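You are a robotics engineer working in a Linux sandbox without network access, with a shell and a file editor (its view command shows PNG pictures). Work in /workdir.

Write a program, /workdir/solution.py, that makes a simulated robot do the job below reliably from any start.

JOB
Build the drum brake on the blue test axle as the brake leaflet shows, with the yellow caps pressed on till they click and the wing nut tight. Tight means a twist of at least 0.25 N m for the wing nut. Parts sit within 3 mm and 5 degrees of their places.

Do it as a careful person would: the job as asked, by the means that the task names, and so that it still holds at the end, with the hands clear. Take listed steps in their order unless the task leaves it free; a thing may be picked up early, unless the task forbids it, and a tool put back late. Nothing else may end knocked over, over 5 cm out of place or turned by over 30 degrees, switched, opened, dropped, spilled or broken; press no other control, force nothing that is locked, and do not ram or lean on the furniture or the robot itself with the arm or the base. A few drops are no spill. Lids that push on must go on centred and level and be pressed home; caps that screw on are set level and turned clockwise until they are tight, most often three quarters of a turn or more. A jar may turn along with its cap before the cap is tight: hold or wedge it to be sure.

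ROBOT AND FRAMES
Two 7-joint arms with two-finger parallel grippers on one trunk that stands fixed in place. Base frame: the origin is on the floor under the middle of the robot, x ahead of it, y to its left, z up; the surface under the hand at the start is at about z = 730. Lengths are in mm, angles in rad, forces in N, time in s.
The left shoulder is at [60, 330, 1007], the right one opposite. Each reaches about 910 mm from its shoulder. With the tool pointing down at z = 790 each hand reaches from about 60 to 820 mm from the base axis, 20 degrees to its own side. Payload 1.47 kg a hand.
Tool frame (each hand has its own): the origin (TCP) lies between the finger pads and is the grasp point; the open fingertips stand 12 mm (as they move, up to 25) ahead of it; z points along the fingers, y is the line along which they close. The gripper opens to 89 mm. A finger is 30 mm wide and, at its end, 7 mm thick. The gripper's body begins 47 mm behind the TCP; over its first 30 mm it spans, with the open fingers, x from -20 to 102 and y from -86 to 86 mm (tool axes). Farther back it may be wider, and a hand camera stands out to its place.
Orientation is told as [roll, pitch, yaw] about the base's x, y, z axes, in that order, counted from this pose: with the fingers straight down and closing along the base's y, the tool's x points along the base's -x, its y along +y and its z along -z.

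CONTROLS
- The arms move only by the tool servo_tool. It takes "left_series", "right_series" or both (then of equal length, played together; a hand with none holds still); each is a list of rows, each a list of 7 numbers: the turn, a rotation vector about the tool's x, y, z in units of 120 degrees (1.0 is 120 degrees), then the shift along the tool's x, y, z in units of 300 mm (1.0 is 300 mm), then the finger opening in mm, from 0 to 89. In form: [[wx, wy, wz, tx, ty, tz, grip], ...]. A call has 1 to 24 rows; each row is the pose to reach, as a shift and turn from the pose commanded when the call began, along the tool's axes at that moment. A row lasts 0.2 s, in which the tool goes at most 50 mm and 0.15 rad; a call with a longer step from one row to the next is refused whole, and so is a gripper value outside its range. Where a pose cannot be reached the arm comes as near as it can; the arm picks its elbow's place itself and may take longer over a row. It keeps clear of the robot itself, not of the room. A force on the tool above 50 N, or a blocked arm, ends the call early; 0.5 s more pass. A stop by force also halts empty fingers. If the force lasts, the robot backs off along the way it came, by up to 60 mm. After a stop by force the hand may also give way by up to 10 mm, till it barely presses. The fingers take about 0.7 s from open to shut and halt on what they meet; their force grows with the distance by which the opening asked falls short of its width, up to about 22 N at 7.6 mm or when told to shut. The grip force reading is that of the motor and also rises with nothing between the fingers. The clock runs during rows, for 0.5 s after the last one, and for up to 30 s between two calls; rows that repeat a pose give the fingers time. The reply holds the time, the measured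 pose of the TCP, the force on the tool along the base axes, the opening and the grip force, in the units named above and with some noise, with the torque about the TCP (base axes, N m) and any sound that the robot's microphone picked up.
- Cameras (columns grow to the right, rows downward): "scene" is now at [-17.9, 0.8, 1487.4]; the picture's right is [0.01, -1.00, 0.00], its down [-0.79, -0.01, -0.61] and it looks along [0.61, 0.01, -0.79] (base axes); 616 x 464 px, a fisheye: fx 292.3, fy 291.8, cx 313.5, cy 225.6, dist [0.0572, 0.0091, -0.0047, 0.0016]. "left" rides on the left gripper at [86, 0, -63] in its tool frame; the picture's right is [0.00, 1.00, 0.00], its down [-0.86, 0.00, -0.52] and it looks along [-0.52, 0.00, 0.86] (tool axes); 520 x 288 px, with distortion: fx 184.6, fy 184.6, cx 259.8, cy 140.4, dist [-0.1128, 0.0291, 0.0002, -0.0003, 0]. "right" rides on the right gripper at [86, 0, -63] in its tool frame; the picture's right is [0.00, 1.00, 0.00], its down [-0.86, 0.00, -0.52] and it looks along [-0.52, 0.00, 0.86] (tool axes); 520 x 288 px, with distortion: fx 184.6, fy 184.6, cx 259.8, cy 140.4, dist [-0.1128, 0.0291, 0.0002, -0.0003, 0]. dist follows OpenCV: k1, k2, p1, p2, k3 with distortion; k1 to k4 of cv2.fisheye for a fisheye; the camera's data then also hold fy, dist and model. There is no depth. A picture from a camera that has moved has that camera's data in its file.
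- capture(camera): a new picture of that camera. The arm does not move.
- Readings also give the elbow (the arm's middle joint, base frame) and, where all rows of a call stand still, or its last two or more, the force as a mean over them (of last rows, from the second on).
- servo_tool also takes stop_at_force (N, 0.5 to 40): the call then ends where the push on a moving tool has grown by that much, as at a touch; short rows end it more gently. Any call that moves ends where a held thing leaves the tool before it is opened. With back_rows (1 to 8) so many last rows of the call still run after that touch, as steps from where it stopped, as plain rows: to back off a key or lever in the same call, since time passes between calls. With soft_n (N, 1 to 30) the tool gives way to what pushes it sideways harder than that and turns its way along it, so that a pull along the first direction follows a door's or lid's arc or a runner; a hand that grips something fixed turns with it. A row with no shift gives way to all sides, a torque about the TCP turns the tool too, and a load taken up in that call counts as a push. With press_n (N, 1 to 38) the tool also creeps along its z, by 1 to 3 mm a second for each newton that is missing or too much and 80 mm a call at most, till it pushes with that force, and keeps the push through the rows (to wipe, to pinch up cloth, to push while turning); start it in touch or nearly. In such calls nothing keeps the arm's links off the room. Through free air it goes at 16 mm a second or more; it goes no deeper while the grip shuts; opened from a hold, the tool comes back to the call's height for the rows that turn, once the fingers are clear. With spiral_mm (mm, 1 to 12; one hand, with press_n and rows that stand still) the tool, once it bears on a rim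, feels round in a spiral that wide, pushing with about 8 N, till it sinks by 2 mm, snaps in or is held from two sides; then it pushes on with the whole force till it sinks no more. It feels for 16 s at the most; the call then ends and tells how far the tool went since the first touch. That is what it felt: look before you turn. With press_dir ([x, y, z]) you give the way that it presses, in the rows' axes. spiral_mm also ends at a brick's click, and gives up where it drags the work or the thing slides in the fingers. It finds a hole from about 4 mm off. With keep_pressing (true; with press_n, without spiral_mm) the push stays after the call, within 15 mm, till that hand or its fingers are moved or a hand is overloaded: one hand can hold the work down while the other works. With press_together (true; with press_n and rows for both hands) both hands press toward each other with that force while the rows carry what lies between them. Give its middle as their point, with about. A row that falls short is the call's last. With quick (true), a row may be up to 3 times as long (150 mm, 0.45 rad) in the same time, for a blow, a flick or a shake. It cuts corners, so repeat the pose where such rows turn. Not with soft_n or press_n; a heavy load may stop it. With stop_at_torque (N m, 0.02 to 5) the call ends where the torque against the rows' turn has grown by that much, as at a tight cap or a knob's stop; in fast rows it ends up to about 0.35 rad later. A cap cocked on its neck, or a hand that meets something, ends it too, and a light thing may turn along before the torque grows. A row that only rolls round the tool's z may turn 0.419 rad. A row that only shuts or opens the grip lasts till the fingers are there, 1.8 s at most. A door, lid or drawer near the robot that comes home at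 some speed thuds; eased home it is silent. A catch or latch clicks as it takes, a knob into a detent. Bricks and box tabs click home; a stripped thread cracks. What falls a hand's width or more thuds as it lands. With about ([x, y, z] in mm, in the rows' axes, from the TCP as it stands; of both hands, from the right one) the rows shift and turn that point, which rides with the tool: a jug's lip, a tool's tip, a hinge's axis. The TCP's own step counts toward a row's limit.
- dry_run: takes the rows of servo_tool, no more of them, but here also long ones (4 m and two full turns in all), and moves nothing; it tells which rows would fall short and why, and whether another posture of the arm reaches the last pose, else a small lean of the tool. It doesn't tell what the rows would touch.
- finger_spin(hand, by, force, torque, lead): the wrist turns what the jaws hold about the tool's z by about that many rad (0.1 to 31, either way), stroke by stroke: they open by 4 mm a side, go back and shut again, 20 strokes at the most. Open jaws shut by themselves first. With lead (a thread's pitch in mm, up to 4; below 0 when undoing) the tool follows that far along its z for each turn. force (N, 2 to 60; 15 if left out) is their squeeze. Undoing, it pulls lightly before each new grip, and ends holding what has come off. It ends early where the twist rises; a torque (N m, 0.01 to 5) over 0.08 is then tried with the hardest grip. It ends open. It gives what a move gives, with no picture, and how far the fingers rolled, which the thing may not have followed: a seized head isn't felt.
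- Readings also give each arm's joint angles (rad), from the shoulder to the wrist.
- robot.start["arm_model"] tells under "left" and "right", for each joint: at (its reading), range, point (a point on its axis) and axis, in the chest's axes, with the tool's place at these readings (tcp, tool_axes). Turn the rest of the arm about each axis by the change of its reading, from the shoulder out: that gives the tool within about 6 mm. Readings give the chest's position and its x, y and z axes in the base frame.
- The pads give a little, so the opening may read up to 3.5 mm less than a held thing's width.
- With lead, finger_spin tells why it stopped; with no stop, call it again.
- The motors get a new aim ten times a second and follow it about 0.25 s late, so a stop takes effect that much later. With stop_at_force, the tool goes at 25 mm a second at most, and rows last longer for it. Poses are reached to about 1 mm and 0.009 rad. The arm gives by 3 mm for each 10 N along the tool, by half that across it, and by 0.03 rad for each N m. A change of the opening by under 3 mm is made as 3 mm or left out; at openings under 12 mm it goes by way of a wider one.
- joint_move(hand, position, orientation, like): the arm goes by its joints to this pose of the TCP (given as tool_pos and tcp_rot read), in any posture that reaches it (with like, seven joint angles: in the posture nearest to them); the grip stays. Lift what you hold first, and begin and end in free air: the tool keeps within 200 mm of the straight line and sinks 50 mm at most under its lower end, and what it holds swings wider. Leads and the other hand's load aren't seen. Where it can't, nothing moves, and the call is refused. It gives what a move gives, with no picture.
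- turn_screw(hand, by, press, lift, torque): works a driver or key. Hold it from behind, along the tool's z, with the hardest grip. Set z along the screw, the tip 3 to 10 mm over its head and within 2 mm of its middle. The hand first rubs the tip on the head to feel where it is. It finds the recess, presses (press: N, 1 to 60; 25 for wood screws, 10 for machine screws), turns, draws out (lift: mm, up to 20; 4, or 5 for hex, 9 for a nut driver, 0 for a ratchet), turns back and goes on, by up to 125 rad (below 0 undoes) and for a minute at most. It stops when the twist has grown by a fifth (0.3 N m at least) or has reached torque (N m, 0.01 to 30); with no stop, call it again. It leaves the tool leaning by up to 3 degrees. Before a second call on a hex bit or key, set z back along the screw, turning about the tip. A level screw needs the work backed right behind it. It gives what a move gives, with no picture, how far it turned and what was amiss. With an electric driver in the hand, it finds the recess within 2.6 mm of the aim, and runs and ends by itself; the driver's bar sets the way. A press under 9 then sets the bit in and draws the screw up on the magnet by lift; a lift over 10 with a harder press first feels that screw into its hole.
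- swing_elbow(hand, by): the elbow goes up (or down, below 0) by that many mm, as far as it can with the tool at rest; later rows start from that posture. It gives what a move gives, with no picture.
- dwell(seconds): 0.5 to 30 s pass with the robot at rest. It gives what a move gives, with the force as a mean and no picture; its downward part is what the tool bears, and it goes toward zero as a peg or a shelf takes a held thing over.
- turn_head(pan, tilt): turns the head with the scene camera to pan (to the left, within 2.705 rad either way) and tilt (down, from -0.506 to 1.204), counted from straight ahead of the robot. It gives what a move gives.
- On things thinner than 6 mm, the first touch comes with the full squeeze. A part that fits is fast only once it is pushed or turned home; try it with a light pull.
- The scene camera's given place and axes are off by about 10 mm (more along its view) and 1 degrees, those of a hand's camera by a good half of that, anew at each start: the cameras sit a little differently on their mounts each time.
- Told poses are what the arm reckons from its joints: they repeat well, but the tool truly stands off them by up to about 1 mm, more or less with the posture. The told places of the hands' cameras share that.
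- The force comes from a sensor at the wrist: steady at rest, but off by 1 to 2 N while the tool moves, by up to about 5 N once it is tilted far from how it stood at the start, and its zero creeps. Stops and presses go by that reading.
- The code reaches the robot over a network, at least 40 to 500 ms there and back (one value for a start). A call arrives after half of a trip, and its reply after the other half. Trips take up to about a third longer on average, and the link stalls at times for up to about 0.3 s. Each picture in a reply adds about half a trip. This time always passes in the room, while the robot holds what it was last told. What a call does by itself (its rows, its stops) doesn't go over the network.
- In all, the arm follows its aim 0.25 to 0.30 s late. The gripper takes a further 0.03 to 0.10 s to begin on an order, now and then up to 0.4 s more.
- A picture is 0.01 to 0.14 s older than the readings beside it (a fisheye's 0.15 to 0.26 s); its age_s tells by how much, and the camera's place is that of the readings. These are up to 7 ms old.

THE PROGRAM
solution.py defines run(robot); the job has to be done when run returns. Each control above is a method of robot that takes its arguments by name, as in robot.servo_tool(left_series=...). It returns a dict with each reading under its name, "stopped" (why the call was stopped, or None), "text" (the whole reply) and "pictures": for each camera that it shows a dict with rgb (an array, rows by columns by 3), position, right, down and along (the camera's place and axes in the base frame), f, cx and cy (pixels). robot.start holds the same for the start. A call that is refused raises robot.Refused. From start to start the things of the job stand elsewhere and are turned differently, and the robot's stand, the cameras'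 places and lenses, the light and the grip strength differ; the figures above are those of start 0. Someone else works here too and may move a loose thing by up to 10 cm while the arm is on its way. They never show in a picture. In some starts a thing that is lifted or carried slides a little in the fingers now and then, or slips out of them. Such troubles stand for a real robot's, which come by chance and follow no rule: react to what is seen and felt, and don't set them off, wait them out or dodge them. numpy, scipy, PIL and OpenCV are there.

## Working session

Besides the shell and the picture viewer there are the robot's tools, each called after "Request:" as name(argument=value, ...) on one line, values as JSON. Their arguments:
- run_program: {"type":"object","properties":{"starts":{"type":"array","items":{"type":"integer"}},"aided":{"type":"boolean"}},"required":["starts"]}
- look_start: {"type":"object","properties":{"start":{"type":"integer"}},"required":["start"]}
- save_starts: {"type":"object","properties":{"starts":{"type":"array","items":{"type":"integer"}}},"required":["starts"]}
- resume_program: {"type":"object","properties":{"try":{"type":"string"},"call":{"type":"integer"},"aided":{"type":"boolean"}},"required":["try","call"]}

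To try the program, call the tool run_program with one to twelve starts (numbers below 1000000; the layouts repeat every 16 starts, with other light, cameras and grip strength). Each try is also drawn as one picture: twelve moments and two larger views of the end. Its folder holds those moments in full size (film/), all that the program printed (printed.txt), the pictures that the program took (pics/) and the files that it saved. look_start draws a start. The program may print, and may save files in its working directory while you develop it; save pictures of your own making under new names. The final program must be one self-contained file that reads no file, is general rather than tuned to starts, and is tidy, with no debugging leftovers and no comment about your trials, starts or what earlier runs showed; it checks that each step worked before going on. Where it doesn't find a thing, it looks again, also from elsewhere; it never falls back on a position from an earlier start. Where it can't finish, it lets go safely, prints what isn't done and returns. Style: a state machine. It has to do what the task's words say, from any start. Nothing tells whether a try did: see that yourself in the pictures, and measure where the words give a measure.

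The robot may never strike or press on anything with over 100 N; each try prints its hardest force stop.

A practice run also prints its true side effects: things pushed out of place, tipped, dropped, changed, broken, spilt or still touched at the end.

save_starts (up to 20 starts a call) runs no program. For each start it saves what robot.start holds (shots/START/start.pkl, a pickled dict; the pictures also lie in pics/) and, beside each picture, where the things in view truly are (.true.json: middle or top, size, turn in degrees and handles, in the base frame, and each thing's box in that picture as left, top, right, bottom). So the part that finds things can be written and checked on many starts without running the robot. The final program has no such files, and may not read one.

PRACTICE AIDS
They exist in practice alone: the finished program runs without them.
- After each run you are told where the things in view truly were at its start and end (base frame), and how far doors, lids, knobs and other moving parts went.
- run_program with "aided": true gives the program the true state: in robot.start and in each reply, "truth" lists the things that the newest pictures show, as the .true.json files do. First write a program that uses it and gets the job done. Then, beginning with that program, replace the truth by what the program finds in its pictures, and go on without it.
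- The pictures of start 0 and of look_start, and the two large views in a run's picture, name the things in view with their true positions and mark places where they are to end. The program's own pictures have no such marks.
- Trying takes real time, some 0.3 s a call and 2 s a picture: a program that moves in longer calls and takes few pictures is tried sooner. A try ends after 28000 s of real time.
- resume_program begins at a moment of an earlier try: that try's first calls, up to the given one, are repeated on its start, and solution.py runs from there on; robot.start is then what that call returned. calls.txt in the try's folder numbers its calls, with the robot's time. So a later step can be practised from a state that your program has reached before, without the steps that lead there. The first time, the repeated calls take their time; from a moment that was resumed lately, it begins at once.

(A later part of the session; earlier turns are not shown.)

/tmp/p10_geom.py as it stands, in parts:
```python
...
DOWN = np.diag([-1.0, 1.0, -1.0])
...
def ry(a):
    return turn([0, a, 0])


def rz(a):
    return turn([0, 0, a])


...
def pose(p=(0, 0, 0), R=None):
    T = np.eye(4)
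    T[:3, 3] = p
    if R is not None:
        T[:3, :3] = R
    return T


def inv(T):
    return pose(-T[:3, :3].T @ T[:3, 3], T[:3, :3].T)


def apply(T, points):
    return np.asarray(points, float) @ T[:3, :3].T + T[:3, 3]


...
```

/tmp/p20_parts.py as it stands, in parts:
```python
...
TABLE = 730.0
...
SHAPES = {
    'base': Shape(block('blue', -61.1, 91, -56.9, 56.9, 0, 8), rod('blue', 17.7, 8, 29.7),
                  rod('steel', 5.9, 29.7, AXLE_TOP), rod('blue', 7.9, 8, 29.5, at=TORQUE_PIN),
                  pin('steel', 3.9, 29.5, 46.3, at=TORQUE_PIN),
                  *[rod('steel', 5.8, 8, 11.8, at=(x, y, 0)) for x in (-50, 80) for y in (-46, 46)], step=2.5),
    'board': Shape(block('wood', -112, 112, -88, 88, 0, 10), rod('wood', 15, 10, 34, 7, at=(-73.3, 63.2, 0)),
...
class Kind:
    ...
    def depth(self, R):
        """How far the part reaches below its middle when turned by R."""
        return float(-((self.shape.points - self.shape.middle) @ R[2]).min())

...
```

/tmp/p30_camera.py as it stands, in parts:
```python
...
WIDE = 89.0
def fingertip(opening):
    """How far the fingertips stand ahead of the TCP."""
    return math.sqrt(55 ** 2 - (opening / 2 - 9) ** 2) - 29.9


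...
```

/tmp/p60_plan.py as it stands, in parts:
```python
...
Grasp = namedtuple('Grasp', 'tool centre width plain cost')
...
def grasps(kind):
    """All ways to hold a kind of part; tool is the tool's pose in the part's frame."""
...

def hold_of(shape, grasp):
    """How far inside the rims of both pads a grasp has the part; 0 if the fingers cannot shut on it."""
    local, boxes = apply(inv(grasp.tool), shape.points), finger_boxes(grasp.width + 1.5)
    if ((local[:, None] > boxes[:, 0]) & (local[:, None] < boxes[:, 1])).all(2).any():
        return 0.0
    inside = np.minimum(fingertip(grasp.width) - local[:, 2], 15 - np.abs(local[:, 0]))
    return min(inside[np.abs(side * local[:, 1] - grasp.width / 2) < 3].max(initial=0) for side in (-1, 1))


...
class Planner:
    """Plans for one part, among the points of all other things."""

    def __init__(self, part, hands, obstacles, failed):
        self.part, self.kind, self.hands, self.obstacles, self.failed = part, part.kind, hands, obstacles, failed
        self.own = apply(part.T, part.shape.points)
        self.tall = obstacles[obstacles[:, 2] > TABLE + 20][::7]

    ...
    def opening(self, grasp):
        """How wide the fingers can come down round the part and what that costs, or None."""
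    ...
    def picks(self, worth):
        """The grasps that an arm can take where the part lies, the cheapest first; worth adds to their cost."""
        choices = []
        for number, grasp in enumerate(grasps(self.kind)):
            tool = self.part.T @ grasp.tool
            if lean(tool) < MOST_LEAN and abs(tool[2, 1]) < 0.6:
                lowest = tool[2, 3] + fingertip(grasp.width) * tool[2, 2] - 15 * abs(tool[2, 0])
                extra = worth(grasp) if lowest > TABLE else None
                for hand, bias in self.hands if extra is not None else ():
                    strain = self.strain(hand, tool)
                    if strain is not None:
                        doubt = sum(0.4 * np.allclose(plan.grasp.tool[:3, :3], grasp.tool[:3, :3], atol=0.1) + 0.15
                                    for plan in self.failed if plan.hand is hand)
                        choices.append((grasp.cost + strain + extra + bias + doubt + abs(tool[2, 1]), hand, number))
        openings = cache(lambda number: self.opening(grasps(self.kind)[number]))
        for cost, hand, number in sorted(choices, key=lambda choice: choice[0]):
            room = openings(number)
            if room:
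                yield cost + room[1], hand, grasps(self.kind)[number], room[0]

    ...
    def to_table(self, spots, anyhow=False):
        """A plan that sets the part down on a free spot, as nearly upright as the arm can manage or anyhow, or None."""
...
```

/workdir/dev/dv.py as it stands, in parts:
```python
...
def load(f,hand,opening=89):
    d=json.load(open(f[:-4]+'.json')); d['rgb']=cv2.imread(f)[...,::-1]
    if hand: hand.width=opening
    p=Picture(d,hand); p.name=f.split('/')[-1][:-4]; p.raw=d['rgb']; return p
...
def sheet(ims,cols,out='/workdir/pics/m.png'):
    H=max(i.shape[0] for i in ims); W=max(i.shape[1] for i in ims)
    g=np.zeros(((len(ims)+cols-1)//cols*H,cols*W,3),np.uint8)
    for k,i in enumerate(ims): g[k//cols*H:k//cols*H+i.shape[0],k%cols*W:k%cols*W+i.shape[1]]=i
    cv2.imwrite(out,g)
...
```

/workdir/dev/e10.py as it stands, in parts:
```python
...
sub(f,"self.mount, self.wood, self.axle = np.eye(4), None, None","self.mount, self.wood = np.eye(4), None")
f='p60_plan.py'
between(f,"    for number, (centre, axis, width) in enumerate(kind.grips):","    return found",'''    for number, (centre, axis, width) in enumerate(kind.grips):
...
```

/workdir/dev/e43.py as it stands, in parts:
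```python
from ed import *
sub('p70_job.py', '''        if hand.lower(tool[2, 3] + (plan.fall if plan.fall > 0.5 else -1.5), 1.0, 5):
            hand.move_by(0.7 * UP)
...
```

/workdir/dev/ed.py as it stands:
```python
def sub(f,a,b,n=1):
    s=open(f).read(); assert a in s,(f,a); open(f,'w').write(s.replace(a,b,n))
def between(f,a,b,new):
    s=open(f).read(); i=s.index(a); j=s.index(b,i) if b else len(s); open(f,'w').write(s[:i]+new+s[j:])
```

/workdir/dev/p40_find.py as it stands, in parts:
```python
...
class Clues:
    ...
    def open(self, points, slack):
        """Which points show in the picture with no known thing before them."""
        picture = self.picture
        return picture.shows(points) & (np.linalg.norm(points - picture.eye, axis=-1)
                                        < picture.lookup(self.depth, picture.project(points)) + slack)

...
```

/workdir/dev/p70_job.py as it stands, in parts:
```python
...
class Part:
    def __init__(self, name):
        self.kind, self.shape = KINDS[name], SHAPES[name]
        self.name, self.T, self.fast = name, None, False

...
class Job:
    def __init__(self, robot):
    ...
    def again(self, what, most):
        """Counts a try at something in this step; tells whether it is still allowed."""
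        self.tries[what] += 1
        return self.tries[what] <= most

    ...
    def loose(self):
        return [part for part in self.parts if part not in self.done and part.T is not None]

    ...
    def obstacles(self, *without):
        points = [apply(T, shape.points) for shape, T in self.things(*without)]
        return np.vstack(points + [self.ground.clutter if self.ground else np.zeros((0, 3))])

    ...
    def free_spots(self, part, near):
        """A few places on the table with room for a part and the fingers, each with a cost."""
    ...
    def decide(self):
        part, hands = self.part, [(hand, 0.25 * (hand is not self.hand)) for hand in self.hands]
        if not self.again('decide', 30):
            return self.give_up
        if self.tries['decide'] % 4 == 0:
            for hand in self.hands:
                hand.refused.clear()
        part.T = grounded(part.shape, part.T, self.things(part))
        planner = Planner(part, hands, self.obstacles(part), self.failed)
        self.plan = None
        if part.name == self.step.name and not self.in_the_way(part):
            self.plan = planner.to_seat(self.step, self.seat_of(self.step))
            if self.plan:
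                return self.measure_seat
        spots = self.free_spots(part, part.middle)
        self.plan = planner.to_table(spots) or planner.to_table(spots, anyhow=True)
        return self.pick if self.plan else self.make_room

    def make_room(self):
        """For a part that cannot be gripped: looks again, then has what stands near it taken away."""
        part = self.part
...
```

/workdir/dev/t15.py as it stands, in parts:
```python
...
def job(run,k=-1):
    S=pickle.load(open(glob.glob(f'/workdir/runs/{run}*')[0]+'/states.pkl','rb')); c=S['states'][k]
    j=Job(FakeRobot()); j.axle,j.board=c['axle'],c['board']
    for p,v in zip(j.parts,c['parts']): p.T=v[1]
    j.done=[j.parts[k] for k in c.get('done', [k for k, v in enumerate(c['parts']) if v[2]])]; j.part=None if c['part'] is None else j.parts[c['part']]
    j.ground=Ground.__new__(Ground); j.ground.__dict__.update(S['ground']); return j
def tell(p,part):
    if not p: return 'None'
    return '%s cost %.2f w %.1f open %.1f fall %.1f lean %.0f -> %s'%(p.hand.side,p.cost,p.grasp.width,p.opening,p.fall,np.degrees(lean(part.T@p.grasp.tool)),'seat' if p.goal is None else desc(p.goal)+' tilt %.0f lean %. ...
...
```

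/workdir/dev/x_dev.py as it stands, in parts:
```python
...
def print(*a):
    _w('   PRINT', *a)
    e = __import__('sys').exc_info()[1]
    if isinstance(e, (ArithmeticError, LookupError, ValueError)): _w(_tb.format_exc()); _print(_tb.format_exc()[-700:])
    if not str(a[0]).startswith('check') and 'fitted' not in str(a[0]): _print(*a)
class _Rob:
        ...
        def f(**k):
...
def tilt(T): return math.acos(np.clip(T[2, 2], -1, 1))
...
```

```bash
cd /workdir/dev; cat > e44.py <<'EOF'
from ed import *
sub('p60_plan.py', '''def hold_of(shape, grasp):''', '''def makeshift_grasps(part):
    """Ways to hold a part by any stretch of it that offers two opposite sides, as it lies now."""
    found = []
    for yaw, pitch in product(np.radians(np.arange(0, 360, 12)), (0, -0.35, 0.35, -0.7, 0.7)):
        frame = pose(part.shape.middle, part.T[:3, :3].T @ rz(yaw) @ ry(pitch) @ DOWN)
        points = apply(inv(frame), part.shape.points)
        low, high = points.min(0), points.max(0)
        for x, tip in product(np.arange(low[0] - 10, high[0] + 11, 5), np.arange(high[2] - 0.5, low[2] + 2, -3)):
            held = points[(np.abs(points[:, 0] - x) < 15) & (points[:, 2] < tip)]
            if len(held) > 10 and np.ptp(held[:, 1]) < WIDE - 8:
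                ends = np.array([held[np.abs(held[:, 1] - y) < 0.5].mean(0) for y in np.sort(held[:, 1])[[0, -1]]])
                width, centre = round(np.ptp(held[:, 1]), 1), ends.mean(0)
                slant = np.linalg.norm((ends[1] - ends[0])[::2]) / (width + 2)
                if slant < 0.4 and np.abs(ends[:, 0] - x).max() < 13 and ends[:, 2].max() < tip - 1:
                    found.append(Grasp(frame @ pose([x, centre[1], tip - fingertip(width)]), apply(frame, centre),
                                       width, False, 3 * slant + 0.05 * np.linalg.norm(centre)))
    return found


def hold_of(shape, grasp):''')
sub('p60_plan.py', '''    def __init__(self, part, hands, obstacles, failed):
        self.part, self.kind, self.hands, self.obstacles, self.failed = part, part.kind, hands, obstacles, failed
''', '''    def __init__(self, part, hands, obstacles, failed):
        self.part, self.kind, self.hands, self.obstacles, self.failed = part, part.kind, hands, obstacles, failed
        self.grasps = grasps(part.kind)
''')
sub('p60_plan.py', "enumerate(grasps(self.kind))", "enumerate(self.grasps)")
sub('p60_plan.py', "self.opening(grasps(self.kind)[number])", "self.opening(self.grasps[number])")
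sub('p60_plan.py', "hand, grasps(self.kind)[number], room[0]", "hand, self.grasps[number], room[0]")
sub('p70_job.py', '''        self.plan = planner.to_table(spots) or planner.to_table(spots, anyhow=True)
''', '''        self.plan = planner.to_table(spots) or planner.to_table(spots, anyhow=True)
        if not self.plan and self.tries[part, 'no grasp']:
            planner.grasps = makeshift_grasps(part)
            self.plan = planner.to_table(spots, anyhow=True)
''')
EOF
python3 e44.py; sed -n 1,32p p10_geom.py; cat > t46.py <<'EOF'
from t15 import *
cases=[('045_start437',-1),('034_start298',19),('043_start416',25),('036_start324',98),('036_start324',136),('036_start324',180),('039_start340',72),('041_start407',76),('043_start416',147),('043_start416',236),('043_start416',277),('043_start416',305),('043_start423',131),('043_start423',146),('043_start423',223),('043_start423',279),('043_start423',294)]
for run,k in cases:
    j=job(run,k); part=j.part; t=time.time()
    pl=Planner(part,[(h,0) for h in j.hands],j.obstacles(part),[]); pl.grasps=makeshift_grasps(part); t1=time.time()-t; p=pl.to_table(j.free_spots(part,part.middle),anyhow=True)
    print(run,k,part.name,len(j.done),len(pl.grasps),tell(p,part)[:52],p and p.grasp.centre,'%.1fs %.1fs'%(t1,time.time()-t),flush=True)
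EOF
grep -q "import product" p10_geom.py || sed -i 's/^from functools import \(.*\)$/from functools import \1\nfrom itertools import product/' p10_geom.py; timeout 550 python3 t46.py
```

```text
"""Builds the drum brake on the blue test axle, in the order of the leaflet.

The hands' cameras are calibrated on the blue base, and each part is found by fitting its shape to pictures from
several sides.  It is then gripped, threaded onto its pin by feel and looked at again before the next step begins.
The states of the job are the methods of Job, at the end of this file."""

import copy
import math
from collections import Counter, namedtuple
from contextlib import suppress
from functools import cache, cached_property

import cv2
import numpy as np
from scipy import ndimage
from scipy.spatial.transform import Rotation

# ---------------------------------------------------------------------------
# Geometry.  A pose is a 4 x 4 matrix; lengths are in mm, angles in rad.
# ---------------------------------------------------------------------------

PI = math.pi
DOWN = np.diag([-1.0, 1.0, -1.0])
UP = np.array([0.0, 0.0, 1.0])


def rad(degrees):
    return math.radians(degrees)


def wrap(angle, period=2 * PI):
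    return (angle + period / 2) % period - period / 2
045_start437 -1 cam 1 1946 right cost 1.71 w 27.5 open 41.5 fall 0.0 lean 0 ->  [-3.95 -0.88 11.8 ] 1.4s 6.4s
034_start298 19 cam 1 2014 left cost 1.76 w 27.4 open 41.4 fall 0.0 lean 0 -> [ [-5.08  2.22 32.9 ] 0.7s 3.9s
043_start416 25 cam 1 2022 left cost 0.92 w 46.3 open 60.3 fall 0.0 lean 0 -> [ [ 0.1  -2.45 21.9 ] 0.7s 2.9s
036_start324 98 spring 3 1299 None None 0.9s 7.5s
036_start324 136 spring 2 353 left cost 1.36 w 79.0 open 89.0 fall 0.0 lean 0 -> [ [-0.04  0.02  0.01] 0.8s 2.7s
036_start324 180 spring 1 522 left cost 1.71 w 79.0 open 89.0 fall 0.0 lean 0 -> [ [-0.04  0.12  0.05] 0.8s 2.3s
039_start340 72 spring 3 1029 right cost 2.89 w 11.0 open 25.0 fall 0.1 lean 0 ->  [-34.05  -0.12  -0.05] 0.9s 3.7s
041_start407 76 spring 3 1136 left cost 3.33 w 11.0 open 25.0 fall 0.0 lean 0 -> [ [-34.03  -0.04  -0.  ] 0.7s 2.8s
043_start416 147 spring 3 618 left cost 2.21 w 9.5 open 23.5 fall 0.0 lean 0 -> [3 [-22.46   0.09  -0.08] 0.8s 3.6s
043_start416 236 spring 3 601 right cost 3.66 w 11.1 open 20.1 fall 0.0 lean 0 ->  [-34.03  -0.07   0.04] 1.0s 4.0s
043_start416 277 spring 2 1646 left cost 1.77 w 48.0 open 62.0 fall 0.0 lean 0 -> [ [0.   0.   3.63] 0.9s 2.2s
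043_start416 305 spring 1 1222 left cost 1.83 w 78.8 open 87.8 fall 0.0 lean 0 -> [ [-0.   -0.05  0.13] 0.7s 2.7s
043_start423 131 sleeve 9 3052 None None 1.1s 30.4s
043_start423 146 sleeve 8 3243 None None 0.8s 29.1s
043_start423 223 spring 3 1057 right cost 6.86 w 11.1 open 15.1 fall 0.2 lean 20 -> [32.71 -0.12  0.23] 0.7s 6.5s
043_start423 279 spring 2 1059 left cost 3.33 w 78.9 open 84.9 fall 0.0 lean 0 -> [ [-0.05  0.   -0.  ] 0.7s 2.3s
043_start423 294 spring 1 1075 left cost 3.37 w 79.0 open 85.0 fall 0.0 lean 0 -> [ [-0.05  0.   -0.  ] 0.7s 2.3s
```

```bash
cd /workdir/dev; cat > e45.py <<'EOF'
from ed import *
between('p60_plan.py', "def makeshift_grasps(part):", "def hold_of(shape, grasp):", '''def makeshift_grasps(part):
    """Ways to hold a part by any stretch of it that offers two opposite sides, as it lies now."""
    found = []
    for yaw, pitch in product(np.radians(np.arange(0, 360, 10)), (0, -0.35, 0.35, -0.7, 0.7)):
        frame = pose(part.shape.middle, part.T[:3, :3].T @ rz(yaw) @ ry(pitch) @ DOWN)
        points = apply(inv(frame), part.shape.points)
        low, high = points.min(0), points.max(0)
        for x, tip in product(np.arange(low[0] - 10, high[0] + 11, 5), np.arange(high[2] - 0.5, low[2] + 2, -3)):
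            held = points[(np.abs(points[:, 0] - x) < 15) & (points[:, 2] < tip)]
            width = round(np.ptp(held[:, 1]), 1) if len(held) > 10 else WIDE
            if width < WIDE - 8:
                touching = [held[np.abs(held[:, 1] - y) < 0.6] for y in (held[:, 1].min(), held[:, 1].max())]
                ends = np.array([side.mean(0) for side in touching])
                centre, slant = ends.mean(0), np.linalg.norm((ends[1] - ends[0])[::2]) / (width + 2)
                if slant < 0.4 and np.abs(ends[:, 0] - x).max() < 13 and ends[:, 2].max() < tip - 1:
                    tool = frame @ pose([x, centre[1], tip - fingertip(width)])
                    pointed = sum(3 / (2 + np.ptp(side[:, 0])) for side in touching)
                    cost = 3 * slant + pointed + 0.05 * np.linalg.norm(centre)
                    found.append(Grasp(tool, apply(frame, centre), width, False, cost))
    return found


''')
sub('p70_job.py', "if not self.plan and self.tries[part, 'no grasp']:", "if not self.plan and self.tries[part, 'no grasp'] and self.again((part, 'makeshift'), 4):")
EOF
python3 e45.py; python3 lint.py; cat > t47.py <<'EOF'
from t15 import *
from scipy.spatial import cKDTree
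rng=np.random.default_rng(int(sys.argv[1])); j=job('045_start437')
if sys.argv[1]=='0':
    part=j.part; pl=Planner(part,[(h,0) for h in j.hands],j.obstacles(part),[]); pl.grasps=makeshift_grasps(part); p=pl.to_table(j.free_spots(part,part.middle),anyhow=True); print(tell(p,part),p.grasp.centre)
for p in j.loose(): p.T=None
O=j.obstacles(); tree=cKDTree(O); t0=time.time()
Ob=apply(j.board,SHAPES['board'].points); 
for name in sys.argv[2].split(','):
    part=[p for p in j.parts if p.name.startswith(name)][0]; kind=part.kind; n=bad=worse=0
    while n<int(sys.argv[3]):
        R=rz(rng.uniform(0,7))@kind.rests[rng.integers(len(kind.rests))]
        where=rng.integers(3); xy=rng.uniform(-150,150,2)+(j.board if where<2 else j.axle)[:2,3]
        z=TABLE+(10.3 if where==1 else 0)
        if where==1 and (np.abs(apply(inv(j.board),np.r_[xy,0])[:2])>[105,82]).any(): continue
        T=pose(np.r_[xy,z+kind.depth(R)]-R@kind.shape.middle,R); pts=apply(T,kind.shape.points)
        if where!=1 and (np.abs(apply(inv(j.board),pts)[:,:2])<[112,88]).all(1).any(): continue
        b=apply(inv(j.axle),pts)
        if ((b[:,0]>-61)&(b[:,0]<91)&(np.abs(b[:,1])<57)).any(): continue
        d=(cKDTree(O[O[:,2]>z+1.5]) if where==1 else tree).query(pts[::3])[0].min()
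        if not 1.2<d<2.5: continue
        part.T=T; n+=1; spots=j.free_spots(part,part.middle)
        pl=Planner(part,[(h,0) for h in j.hands],O,[])
        if pl.to_table(spots,anyhow=True): continue
        bad+=1; pl.grasps=makeshift_grasps(part); p=pl.to_table(spots,anyhow=True); worse+=not p
        print('  ',name,['edge','on board','base'][where],'tilt %.0f'%np.degrees(tilt(T)),apply(inv(j.board if where<2 else j.axle),part.middle).round(),tell(p,part)[:48],flush=True)
    part.T=None
    print(name,n,'no plan',bad,'still none',worse,'%.0fs'%(time.time()-t0),flush=True)
EOF
(timeout 560 python3 t47.py 0 cam,nut,cap,link 30 > /tmp/a.txt 2>&1 &  timeout 560 python3 t47.py 1 sleeve,washer,spring,leading 30 > /tmp/b.txt 2>&1; wait); cat /tmp/a.txt /tmp/b.txt
```

```text
unused: []
local limbs ['eye', 'step']
local tones ['layer']
right cost 2.91 w 16.8 open 30.8 fall 0.0 lean 0 -> [ 678.75 -246.04  741.55] rpy [ 108.71   75.64 -126.72] tilt 95 lean 0 [-3.85  0.49 21.84]
   cam base tilt 90 [ 61. -76.  10.] left cost 1.53 w 11.4 open 25.4 fall 0.0 lean 0 
   cam base tilt 90 [ -9. -72.  10.] right cost 2.73 w 24.3 open 38.3 fall 0.0 lean 0
   cam base tilt 90 [103. -56.  10.] left cost 1.61 w 44.2 open 58.2 fall 0.0 lean 0 
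   cam on board tilt 108 [-55.  45.  21.] right cost 1.79 w 44.8 open 58.8 fall 0.0 lean 0
   cam edge tilt 108 [ 32. 102.  10.] right cost 2.40 w 45.6 open 59.6 fall 0.0 lean 0
   cam edge tilt 108 [123. -80.  10.] right cost 2.46 w 45.0 open 59.0 fall 0.0 lean 0
   cam edge tilt 108 [-124.  -19.   10.] left cost 2.53 w 11.5 open 25.5 fall 0.0 lean 0 
   cam edge tilt 90 [-141.  -58.   10.] left cost 2.24 w 44.3 open 58.3 fall 0.0 lean 0 
   cam edge tilt 108 [-69.  99.  10.] right cost 2.13 w 25.8 open 39.8 fall 0.0 lean 0
cam 30 no plan 9 still none 0 58s
   nut base tilt 90 [-26.  73.  12.] left cost 3.43 w 46.8 open 60.8 fall 0.0 lean 20
   nut on board tilt 123 [-31.  26.  19.] right cost 2.13 w 13.9 open 27.9 fall 0.0 lean 0
   nut base tilt 123 [-85. -30.   9.] right cost 2.26 w 13.4 open 27.4 fall 0.0 lean 0
   nut on board tilt 90 [-63. -22.  22.] right cost 2.00 w 11.5 open 25.5 fall 0.0 lean 0
   nut edge tilt 90 [-140.   17.   11.] right cost 1.55 w 11.5 open 25.5 fall 0.0 lean 0
   nut edge tilt 123 [130. -58.   9.] right cost 2.78 w 13.6 open 27.6 fall 0.0 lean 0
   nut on board tilt 90 [-95.  62.  22.] right cost 1.76 w 42.2 open 56.2 fall 0.0 lean 0
   nut on board tilt 90 [-21.  26.  22.] right cost 1.80 w 11.0 open 25.0 fall 0.0 lean 0
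   nut edge tilt 123 [136.  53.   9.] right cost 2.76 w 13.7 open 27.7 fall 0.0 lean 0
   nut base tilt 90 [12. 84. 12.] right cost 1.77 w 42.1 open 56.1 fall 0.0 lean 0
nut 30 no plan 10 still none 0 121s
/workdir/dev/t47.py:26: UserWarning: Gimbal lock detected. Setting third angle to zero since it is not possible to uniquely determine all angles.
  print('  ',name,['edge','on board','base'][where],'tilt %.0f'%np.degrees(tilt(T)),apply(inv(j.board if where<2 else j.axle),part.middle).round(),tell(p,part)[:48],flush=True)
   cap base tilt 90 [-71.  17.   7.] right cost 4.12 w 17.5 open 21.5 fall 0.0 lean 0
   cap on board tilt 90 [-80.  40.  18.] right cost 1.77 w 12.2 open 26.2 fall 0.1 lean 0
   cap edge tilt 90 [-74.  98.   7.] right cost 3.26 w 15.2 open 29.2 fall 0.0 lean 0
   cap edge tilt 90 [-25. -98.   7.] right cost 2.24 w 12.7 open 26.7 fall 0.0 lean 0
   cap on board tilt 90 [-58.  77.  18.] right cost 2.97 w 17.3 open 26.3 fall 0.0 lean 0
cap 30 no plan 5 still none 0 245s
   link on board tilt 0 [-77.  74.  12.] right cost 3.00 w 17.0 open 31.0 fall 0.0 lean 0
   link on board tilt 0 [-68.  55.  12.] right cost 3.33 w 17.0 open 31.0 fall 0.0 lean 0
   link on board tilt 0 [-24.  13.  12.] right cost 3.20 w 17.0 open 31.0 fall 0.0 lean 0
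   link on board tilt 0 [-72.  31.  12.] left cost 5.38 w 17.0 open 23.0 fall 0.4 lean 20
   link on board tilt 0 [-65.  61.  12.] right cost 3.31 w 17.0 open 31.0 fall 0.0 lean 0
   link edge tilt 0 [126.  21.   1.] right cost 3.46 w 41.9 open 55.9 fall 0.0 lean 0
   link on board tilt 0 [-94.  56.  12.] right cost 2.86 w 17.0 open 31.0 fall 0.0 lean 0
   link base tilt 0 [-75. -44.   1.] right cost 2.77 w 17.0 open 31.0 fall 0.0 lean 0
   link edge tilt 0 [-140.   34.    1.] right cost 3.88 w 37.5 open 46.5 fall 0.0 lean 0
   link edge tilt 0 [ -40. -106.    1.] right cost 3.21 w 17.0 open 31.0 fall 0.0 lean 0
   link edge tilt 0 [-132.  -49.    1.] None
link 30 no plan 11 still none 1 310s
   sleeve base tilt 0 [-17. -69.  14.] right cost 2.84 w 21.8 open 30.8 fall 0.0 lean 0
sleeve 30 no plan 1 still none 0 172s
   washer on board tilt 0 [-69.  65.  12.] None
washer 30 no plan 1 still none 1 364s
   spring edge tilt 34 [-131.  110.    5.] right cost 2.07 w 9.8 open 23.8 fall 0.0 lean 0 
   spring edge tilt 34 [  42. -125.    5.] right cost 2.50 w 9.9 open 23.9 fall 0.0 lean 0 
   spring base tilt 34 [-27. -90.   5.] left cost 1.85 w 9.9 open 18.9 fall 0.0 lean 0 -
   spring edge tilt 34 [ 21. 121.   5.] right cost 1.96 w 9.7 open 23.7 fall 0.0 lean 0 
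   spring base tilt 34 [-52. -97.   5.] left cost 2.59 w 9.5 open 23.5 fall 0.0 lean 0 -
   spring base tilt 34 [ 10. -77.   5.] right cost 3.05 w 9.5 open 23.5 fall 0.0 lean 0 
   spring edge tilt 34 [138.  45.   5.] right cost 3.12 w 9.7 open 23.7 fall 0.0 lean 0 
   spring base tilt 34 [ 107. -106.    5.] left cost 2.64 w 9.9 open 23.9 fall 0.0 lean 0 -
   spring base tilt 0 [-55. -68.   5.] left cost 3.34 w 11.0 open 25.0 fall 0.1 lean 0 
   spring base tilt 34 [125.   3.   5.] right cost 3.17 w 77.9 open 86.9 fall 0.0 lean 0
   spring edge tilt 34 [ 66. 113.   5.] right cost 2.33 w 9.8 open 18.8 fall 0.0 lean 0 
   spring edge tilt 0 [125.  83.   5.] right cost 3.04 w 77.8 open 89.0 fall 0.0 lean 0
   spring on board tilt 34 [-93.  50.  15.] right cost 3.15 w 10.1 open 19.1 fall 0.1 lean 0
   spring edge tilt 34 [138. -84.   5.] right cost 3.99 w 9.7 open 23.7 fall 0.0 lean 20
spring 30 no plan 14 still none 0 457s
/workdir/dev/t47.py:26: UserWarning: Gimbal lock detected. Setting third angle to zero since it is not possible to uniquely determine all angles.
  print('  ',name,['edge','on board','base'][where],'tilt %.0f'%np.degrees(tilt(T)),apply(inv(j.board if where<2 else j.axle),part.middle).round(),tell(p,part)[:48],flush=True)
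   leading on board tilt 90 [ 7. -7. 36.] right cost 3.78 w 3.6 open 17.6 fall 0.0 lean 0 
```

```bash
cd /workdir/dev; cat res.py; python3 res.py 045_start437 330 decide
```

```text
# res.py TRY CALL [state] [extra.py]: builds solution.py so that it goes on from a snapshot of that try
import sys,pickle,zlib,base64,glob,os
run=glob.glob('/workdir/runs/%s*'%sys.argv[1])[0]; call=int(sys.argv[2])
d=pickle.load(open(run+'/states.pkl','rb'))
c=[s for s in d['states'] if s['call']<=call and s['state']==(sys.argv[3] if len(sys.argv)>3 else 'choose')][-1]
print(c['state'],c['call'],c['steps'])
g=d['ground']; g={k:v for k,v in g.items() if k not in('bare','redness')}
blob=base64.b64encode(zlib.compress(pickle.dumps(dict(snap=c,ground=g,call=call)),9)).decode()
open('x_resume.py','w').write('\nimport zlib as _z, base64 as _b\n_RESUME = _pk.loads(_z.decompress(_b.b64decode(%r)))\n'%blob+(open(sys.argv[4]).read() if len(sys.argv)>4 else ''))
os.system('sh mk.sh x_resume.py')
decide 330 12
```

Request:
resume_program(try="045_start437", call=330)

```text
start 437: the program ran to its end; ended at 2822 s after 1404 calls; force stops 0; side effects: none; picture: runs/046_start437/film.png
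truly, at the start (base frame, mm): backing plate middle [370.0, 152.0, 749.0], turned 10.0 degrees; brake cam middle [689.0, -394.0, 752.0], turned 136.0 degrees; leading shoe middle [337.0, -366.0, 741.0], turned 99.0 degrees; trailing shoe middle [373.0, -113.0, 741.0], turned 156.0 degrees; return spring middle [301.0, -175.0, 735.0], turned -87.0 degrees; return spring middle [478.0, -79.0, 743.0], turned 9.0 degrees; link plate middle [513.0, -275.0, 749.0], turned -92.0 degrees; axle sleeve middle [497.0, 27.0, 744.0], turned 101.0 degrees; brake drum middle [541.0, 123.0, 756.0], turned -91.0 degrees; axle washer middle [515.0, -212.0, 749.0], turned -92.0 degrees; pin cap middle [613.0, -55.0, 736.0], turned 118.0 degrees; pin cap middle [310.0, -269.0, 736.0], turned -162.0 degrees; wing nut middle [621.0, -130.0, 742.0], turned 70.0 degrees; brake parts board middle [512.0, -300.0, 747.0], turned -92.0 degrees
truly, at the end (base frame, mm): backing plate middle [510.0, -61.0, 779.0], turned -90.0 degrees; brake cam middle [468.0, -50.0, 767.0], turned 90.0 degrees; leading shoe middle [511.0, -78.0, 776.0], turned -90.0 degrees; trailing shoe middle [511.0, -20.0, 776.0], turned -90.0 degrees; return spring middle [489.0, -49.0, 780.0], turned -90.0 degrees; return spring middle [532.0, -49.0, 780.0], turned 90.0 degrees; axle sleeve middle [510.0, -50.0, 790.0], turned 86.0 degrees; brake drum middle [510.0, -49.0, 796.0], turned -90.0 degrees; axle washer middle [510.0, -49.0, 823.0], turned -75.0 degrees; wing nut middle [510.0, -50.0, 837.0], turned -77.0 degrees; red tape gun middle [493.0, 392.0, 759.0], turned 5.0 degrees; brown carton back bottom flap middle [381.0, 620.0, 741.0], turned to 0.0 degrees (shut 90.0, open 0.0); brake parts board middle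 [508.0, -300.0, 747.0], turned -91.0 degrees; brown carton back wall middle [470.0, 620.0, 741.0], turned to 178.0 degrees (shut 90.0, open 0.0); brown carton back top flap middle [559.0, 620.0, 741.0], turned to 0.0 degrees (shut 90.0, open 0.0)
truly, parts that move: brown carton right bottom flap turns from 90 (shut) to 0 (open) degrees: -0 at the start, -0 to -0 on the way, -0 at the end; brown carton back bottom flap turns from 90 (shut) to 0 (open) degrees: 0 at the start, 0 to 0 on the way, 0 at the end; brown carton right wall turns from 90 (shut) to 0 (open) degrees: 2 at the start, 2 to 2 on the way, 2 at the end; brown carton right top flap turns from 90 (shut) to 0 (open) degrees: -0 at the start, -0 to -0 on the way, -0 at the end; brown carton back wall turns from 90 (shut) to 0 (open) degrees: 178 at the start, 178 to 178 on the way, 178 at the end; brown carton back top flap turns from 90 (shut) to 0 (open) degrees: 0 at the start, 0 to 0 on the way, 0 at the end
pick: the fingers stopped at 32.1 mm
the cam slipped out
pick: the fingers stopped at 35.7 mm
pick: the fingers stopped at 35.7 mm
taking back: trailing shoe
wing nut tightened to 0.54 N m
left 0 rss 264 cpu 173 real 3107 23:14
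```

```bash
cd /workdir/runs; grep -v "     pic \|     #\|^CHOOSE\|^EXTRACT\|^MEASURE\|     axle" 046_start437/trace.txt | cut -c1-190 | awk '/link fitted/{exit} {print}' | head -150
```

```text
DECIDE #330 t0 cpu0 cam 
MAKE_ROOM #330 t0 cpu3 cam 
INSPECT #330 t0 cpu3 cam 
     near cam score 2032 match 0.67 moved 5.8 [ 631.1 -282.8  739.8][-86.3  80.   38.7]
DECIDE #339 t533 cpu4 cam 
     plan right cost 2.66 w 44.4 open 58.4 54.4 fall 0.0 tool [-19.9 -21.7  21. ][-89.4  -5.   99.9] goal [ 686.  -237.4  739.4][-86.3  80.   68.7]
PICK #339 t533 cpu10 cam [ 0.27  0.47 -0.13]
   PRINT pick: the fingers stopped at 32.1 mm
RECOVER #357 t564 cpu10 cam [0.05 0.63 0.09]
INSPECT #361 t572 cpu10 cam 
     near cam score 1880 match 0.70 moved 16.8 [ 627.4 -275.5  737. ][-82.9   1.   36.1]
DECIDE #370 t587 cpu11 cam 
     plan right cost 2.71 w 11.9 open 25.9 21.9 fall 0.0 tool [  0.3 -25.1  -2.7][ 29.1  81.9 -61.6] goal [ 679.  -245.8  736.9][-82.9   1.   36.1]
PICK #370 t587 cpu17 cam [ 0.74  0.62 -0.7 ]
     held w 11.7 grasp err [ 0.38 -0.    0.3   0.    0.    0.  ]
SET_DOWN #388 t620 cpu17 cam 
     regrasp [ 0.    0.2   0.    0.   -0.   -0.02]
INSPECT #397 t633 cpu17 cam 
     near cam score 1883 match 0.71 moved 2.6 [ 679.6 -244.8  738. ][-83.8   0.3  38.5]
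DECIDE #406 t647 cpu18 cam 
     plan right cost 4.90 w 7.6 open 21.6 17.6 fall 0.0 tool [  0.  -17.9  49.9][  0.   67.5 -90. ] goal [ 666.2 -280.2  730. ][  0.    0.  -21.2]
PICK #406 t647 cpu21 cam [ 0.67  0.76 -0.62]
     held w 8.1 grasp err [0.04 0.   0.41 0.   0.   0.  ]
SET_DOWN #424 t676 cpu22 cam 
     regrasp [-0. -0. -0. -0.  0. -0.]
INSPECT #434 t695 cpu22 cam 
     near cam score 1632 match 0.74 moved 0.8 [ 665.6 -281.4  731.4][  0.    0.  158.7]
DECIDE #443 t710 cpu22 cam 
     plan right cost 0.32 w 7.6 open 21.6 17.6 fall 0.0 tool [ 0.   0.  54.9][  0.   0. -90.] goal None
PICK #453 t724 cpu24 cam [ 0.79  0.28 -0.23]
     held w 8.1 grasp err [-0.13  0.   -0.21  0.    0.    0.  ]
INSERT #470 t747 cpu24 cam 
LOSE #472 t749 cpu24 cam 
   PRINT the cam slipped out
SEARCH #473 t751 cpu24 cam 
     cloud 405 [ 628. -238.  746.] cam 2498 0.73; cam 1026 0.47 [ 651.4 -249.3  746.6][-170.2   71.8  -13.9]
INSPECT #485 t768 cpu25 cam 
     near cam score 2224 match 0.70 moved 3.6 [ 651.3 -249.5  745.3][145.8  72.1 -60.7]
DECIDE #494 t784 cpu26 cam 
     plan right cost 7.87 w 19.4 open 25.4 29.4 fall 0.0 tool [-24.6   0.   27.3][  0.   67.5 180. ] goal [ 654.2 -356.2  730. ][ 0.   0.  75.2]
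PICK #494 t784 cpu28 cam [ 0.82  0.77 -0.82]
     held w 20.1 grasp err [ 0.   0.  -0.1  0.   0.   0. ]
SET_DOWN #512 t815 cpu29 cam 
     regrasp [ 0.    0.04 -0.   -0.    0.   -0.  ]
INSPECT #522 t834 cpu29 cam 
     near cam score 1667 match 0.77 moved 1.8 [ 654.2 -355.2  731.1][ 0.   0.  74.7]
DECIDE #531 t850 cpu29 cam 
     plan right cost 0.20 w 7.6 open 21.6 17.6 fall 0.0 tool [ 0.   0.  54.9][ 0.  0. 90.] goal None
PICK #541 t862 cpu31 cam [0.39 0.29 0.2 ]
     held w 8.1 grasp err [-0.22  0.   -0.04  0.    0.    0.  ]
INSERT #558 t883 cpu31 cam 
     regrasp [-0. -0.  0.  0.  0. -0.]
INSPECT #573 t908 cpu31 cam 
     near cam score 500 match 0.71 moved 1.5 [467.1 -47.2 745.9][ 0.8 -0.5 91.1]
CHECK #582 t922 cpu32 cam 
     off [-0.6  -0.66  0.84 -0.01 -0.02 -3.12]
   PRINT cam fitted
INSPECT #582 t922 cpu32 leading shoe 
     swing_elbow 591 right None [0.272, -0.504, -0.456, 2.847, -0.38, 0.766, -1.901] [-30.9, -379.1, 1286.0] [344.3, -377.3, 849.4] [-0.1, 0.0, -0.3] 
     near leading shoe score 12441 match 0.82 moved 0.4 [ 343.3 -393.9  730.4][-0.  -0.  98.9]
DECIDE #592 t941 cpu33 leading shoe 
     plan right cost 1.22 w 9.7 open 23.7 15.7 fall 0.3 tool [50.1  0.  39.9][ 0.  0. 90.] goal None
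PICK #602 t956 cpu38 leading shoe [ 0.73  0.29 -0.17]
     held w 9.9 grasp err [-0.42  0.    0.62  0.    0.    0.  ]
INSERT #622 t984 cpu39 leading shoe 
     regrasp [-0.   -0.01 -0.    0.    0.   -0.02]
INSPECT #640 t1016 cpu39 leading shoe 
     near leading shoe score 5229 match 0.78 moved 1.4 [511.1 -47.4 765.6][  0.   -0.  -89.9]
CHECK #649 t1029 cpu40 leading shoe 
     off [ 0.12  1.09  0.39 -0.    0.    0.  ]
   PRINT leading shoe fitted
INSPECT #649 t1029 cpu40 trailing shoe 
     near trailing shoe score 12513 match 0.81 moved 0.6 [346.5 -98.9 730.8][ -0.    0.  155.7]
DECIDE #658 t1044 cpu41 trailing shoe 
     plan right cost 0.68 w 9.7 open 23.7 15.7 fall 0.3 tool [-50.1   0.   39.9][ 0.  0. 90.] goal None
     swing_elbow 661 right None [0.71, 0.4, -0.279, 1.791, 0.129, 0.967, -2.758] [191.0, -236.2, 1256.8] [562.1, -79.0, 880.6] [-0.3, -0.3, -0.4] 
PICK #669 t1061 cpu47 trailing shoe [ 0.78  0.3  -0.23]
     held w 9.9 grasp err [ 0.04  0.   -0.04  0.    0.    0.  ]
INSERT #687 t1085 cpu47 trailing shoe 
     regrasp [ 0. -0.  0. -0.  0.  0.]
INSPECT #704 t1115 cpu48 trailing shoe 
     near trailing shoe score 4361 match 0.83 moved 0.5 [511.  -47.5 765.6][  0.    0.  -89.9]
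CHECK #713 t1128 cpu48 trailing shoe 
     off [-0.13  0.35 -0.01 -0.    0.    0.  ]
   PRINT trailing shoe fitted
CLOSE_SHOES #713 t1128 cpu48 trailing shoe 
INSPECT #720 t1141 cpu48 spring 
     swing_elbow 729 right None [0.82, -0.389, -0.333, 2.854, -0.281, 0.681, -1.365] [28.0, -390.2, 1296.9] [312.5, -193.7, 827.1] [-0.7, -0.1, -0.2] 
     near spring score 2873 match 0.78 moved 0.7 [ 301.2 -174.4  735.6][ 0.  -0.  93.5]
DECIDE #730 t1158 cpu49 spring 
     plan right cost 1.58 w 79 open 89.0 89.0 fall 10.5 tool [ 0.   0.  12.3][ 0.  0. 90.] goal None
     posts [array([ 32.29, -21.62]), array([-34.54, -21.27])]
PICK #740 t1170 cpu51 spring [ 0.71  0.31 -0.16]
     held w 79.2 grasp err [-0.44  0.02  0.23  0.   -0.   -0.  ]
INSERT #757 t1193 cpu51 spring 
DROP_ON #759 t1197 cpu51 spring 
     sits true True
INSPECT #768 t1213 cpu52 spring 
     near spring score 1660 match 0.67 moved 12.1 [498.7 -49.  781.3][ 0.   0.  87.6]
DECIDE #777 t1227 cpu53 spring 
MAKE_ROOM #777 t1227 cpu58 spring 
INSPECT #777 t1227 cpu58 spring 
     near spring score 1764 match 0.71 moved 1.4 [499.3 -48.5 781. ][ -0.    0.  -91.3]
DECIDE #786 t1247 cpu59 spring 
     plan left cost 2.57 w 47.6 open 61.6 57.6 fall 0.0 tool [-0.3 11.3 24.9][-0.  -0.  91.3] goal [ 378.2 -100.2  734.6][ -0.    0.  -91.3]
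PICK #786 t1247 cpu70 spring [ 0.88  0.31 -0.31]
     swing_elbow 790 right None [-0.201, -0.785, -0.14, 2.532, -0.103, 1.391, -2.203] [-109.0, -303.0, 1251.1] [299.3, -429.5, 1018.7] [-0.5, 0.0, -0.2] 
   PRINT pick: the fingers stopped at 35.7 mm
RECOVER #807 t1294 cpu71 spring [0.5  0.59 0.23]
AUDIT #811 t1303 cpu71 spring 
INSPECT #823 t1323 cpu81 spring 
     swing_elbow 826 right None [2.155, 0.548, -1.312, 2.443, 2.934, 0.093, -2.169] [12.0, -165.0, 1250.0] [421.6, -74.3, 827.2] [-1.1, -0.2, -0.5] 
     joint_move 829 right None [0.794, -0.199, 0.017, 2.053, 0.003, 1.29, 0.508] [55.0, -334.0, 1304.9] [348.4, -25.1, 1037.0] [-0.5, 0.0, -0.2] 
     near spring score 1711 match 0.71 moved 9.4 [497.9 -39.9 780.4][ 0.   0.  87.6]
DECIDE #838 t1363 cpu83 spring 
     plan right cost 3.03 w 47.6 open 56.6 57.6 fall 0.0 tool [  0.5 -13.1  24.9][-0.   0.  92.4] goal [ 378.2 -100.2  734.6][ 0.   0.  87.6]
PICK #838 t1363 cpu94 spring [0.13 0.3  0.49]
     swing_elbow 841 right None [0.077, 0.283, 0.646, 2.077, -0.227, 0.85, 0.853] [179.1, -288.9, 1277.0] [444.2, -12.1, 860.6] [-0.4, -0.2, -0.2] 
     joint_move 844 right None [0.674, -0.199, 0.014, 2.051, 0.005, 1.292, 0.684] [54.0, -334.0, 1305.1] [383.2, -62.4, 1037.4] [-0.4, -0.3, -0.2] 
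   PRINT pick: the fingers stopped at 35.7 mm
RECOVER #863 t1410 cpu94 spring [0.57 0.43 0.  ]
AUDIT #867 t1420 cpu94 spring 
   PRINT taking back: trailing shoe
INSPECT #879 t1440 cpu102 spring 
     swing_elbow 888 right None [0.824, 0.3, -0.23, 1.953, 0.152, 0.885, 1.754] [161.0, -238.9, 1271.8] [490.5, -19.4, 873.6] [-0.1, -0.4, 0.0] 
     near spring score 1497 match 0.66 moved 8.7 [499.2 -32.1 781. ][ -0.   -0.  -96.6]
DECIDE #889 t1466 cpu104 spring 
     plan right cost 3.74 w 9.4 open 15.4 19.4 fall 0.3 tool [-11.4   0.   23.1][  0.   11.2 180. ] goal [ 378.2 -100.2  734.6][ -0.    0.  -96.6]
PICK #889 t1466 cpu105 spring [ 0.82  0.3  -0.23]
     held w 9.9 grasp err [ 0.41 -0.07 -0.62 -0.   -0.   -0.  ]
SET_DOWN #907 t1495 cpu106 spring 
     regrasp [-0.    0.02  0.    0.    0.    0.  ]
AUDIT #917 t1510 cpu106 spring 
INSPECT #929 t1529 cpu110 trailing shoe 
     near trailing shoe score 4630 match 0.83 moved 1.1 [508.4 -38.9 765.6][   0.     0.  -101.1]
DECIDE #938 t1547 cpu111 trailing shoe 
     plan right cost 1.02 w 9.7 open 18.7 15.7 fall 0.3 tool [-50.1   0.   39.9][  0.   0. -90.] goal None
PICK #948 t1565 cpu119 trailing shoe [ 0.73  0.35 -0.2 ]
     held w 9.9 grasp err [-0.45  0.   -0.01  0.    0.    0.  ]
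INSERT #966 t1589 cpu119 trailing shoe 
     regrasp [-0.  0.  0. -0.  0.  0.]
INSPECT #985 t1617 cpu120 trailing shoe 
     near trailing shoe score 4021 match 0.83 moved 1.8 [510.6 -47.3 765.7][ -0.    0.  -91.2]
CHECK #994 t1633 cpu121 trailing shoe 
     off [-0.38  0.18  0.53 -0.    0.   -0.02]
   PRINT trailing shoe fitted
AUDIT #994 t1633 cpu121 trailing shoe 
     swing_elbow 1000 right None [0.682, 0.951, -0.576, 1.075, -2.55, -1.281, 1.164] [283.1, -186.0, 1141.0] [531.0, -83.3, 853.3] [-0.7, -0.7, -0.1] 
     joint_move 1003 right None [0.457, -0.195, -0.019, 2.047, -0.007, 1.293, -1.648] [56.1, -333.1, 1304.9] [441.7, -153.3, 1037.2] [-0.7, -0.4, 0.0] 
CLOSE_SHOES #1012 t1668 cpu128 trailing shoe 
```

```bash
cd /workdir/dev; grep -A16 "^DROP_ON #759" ../runs/046_start437/trace.txt | cut -c1-170; cat > t48.py <<'EOF'
from dv import *
import re
d='/workdir/runs/046_start437'; S=pickle.load(open(d+'/states.pkl','rb'))
files=[f for f in sorted(glob.glob(d+'/pics/*.png'),key=lambda f:int(f.split('/')[-1].split('_')[0])) if 'scene' not in f and '/000_' not in f]
print(len(files),len(S['pics']),files[:2])
files=files[-len(S['pics']):]
sel=[f for f,(n,s,w) in zip(files,S['pics']) if 755<=n<=777]
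ims=[cv2.resize(cv2.imread(f)[40:260,110:410],None,fx=2,fy=2,interpolation=cv2.INTER_CUBIC) for f in sel]
sheet(ims,2)
EOF
timeout 60 python3 t48.py
```

```text
DROP_ON #759 t1197 cpu51 spring 
     pic 760 right
     sits true True
     #761 {} 5 [ -1.3 -20.5  78.2] F [-0.1  0.2 -0.3] M [-50. -10.   0.] w 78.9   
     #762 {} 2 [ -1.3 -20.7  75.1] F [ 0.1 -0.2  0.3] M [50. 20.  0.] w 78.9   
     #763 {} 3 [ -1.3 -20.8  75. ] F [-0.1  0.1  0.2] M [-20. -10.  10.] w 88.8   
     #764 {} 2 [ -1.3 -21.1  79.5] F [0.  0.  0.1] M [-10. -10.   0.] w 88.8   
     #765 {} 3 [ -0.9 -21.  135.8] F [ 0.1 -0.1 -0.2] M [ 0. 10.  0.] w 88.8   
     #766 {} 4 [ -1.3 -14.3  93. ] F [0.2 0.1 0.3] M [-20.  20.   0.] w 35.7   
     #767 {'stop_at_force': 4} 14 [ -1.2 -13.9  80.8] F [-0.4 -0.4  0.5] M [ 30. -10.   0.] w 35.7 stopped in row 14 (right hand): the forc  
     #768 {} 5 [ -1.  -14.  146.8] F [-0.2 -0.2 -0.5] M [ 20. -10.   0.] w 35.7   
INSPECT #768 t1213 cpu52 spring 
     pic 771 right
     pic 774 right
     pic 777 right
     near spring score 1660 match 0.67 moved 12.1 [498.7 -49.  781.3][ 0.   0.  87.6]
DECIDE #777 t1227 cpu53 spring 
274 273 ['/workdir/runs/046_start437/pics/373_right.png', '/workdir/runs/046_start437/pics/377_right.png']
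```

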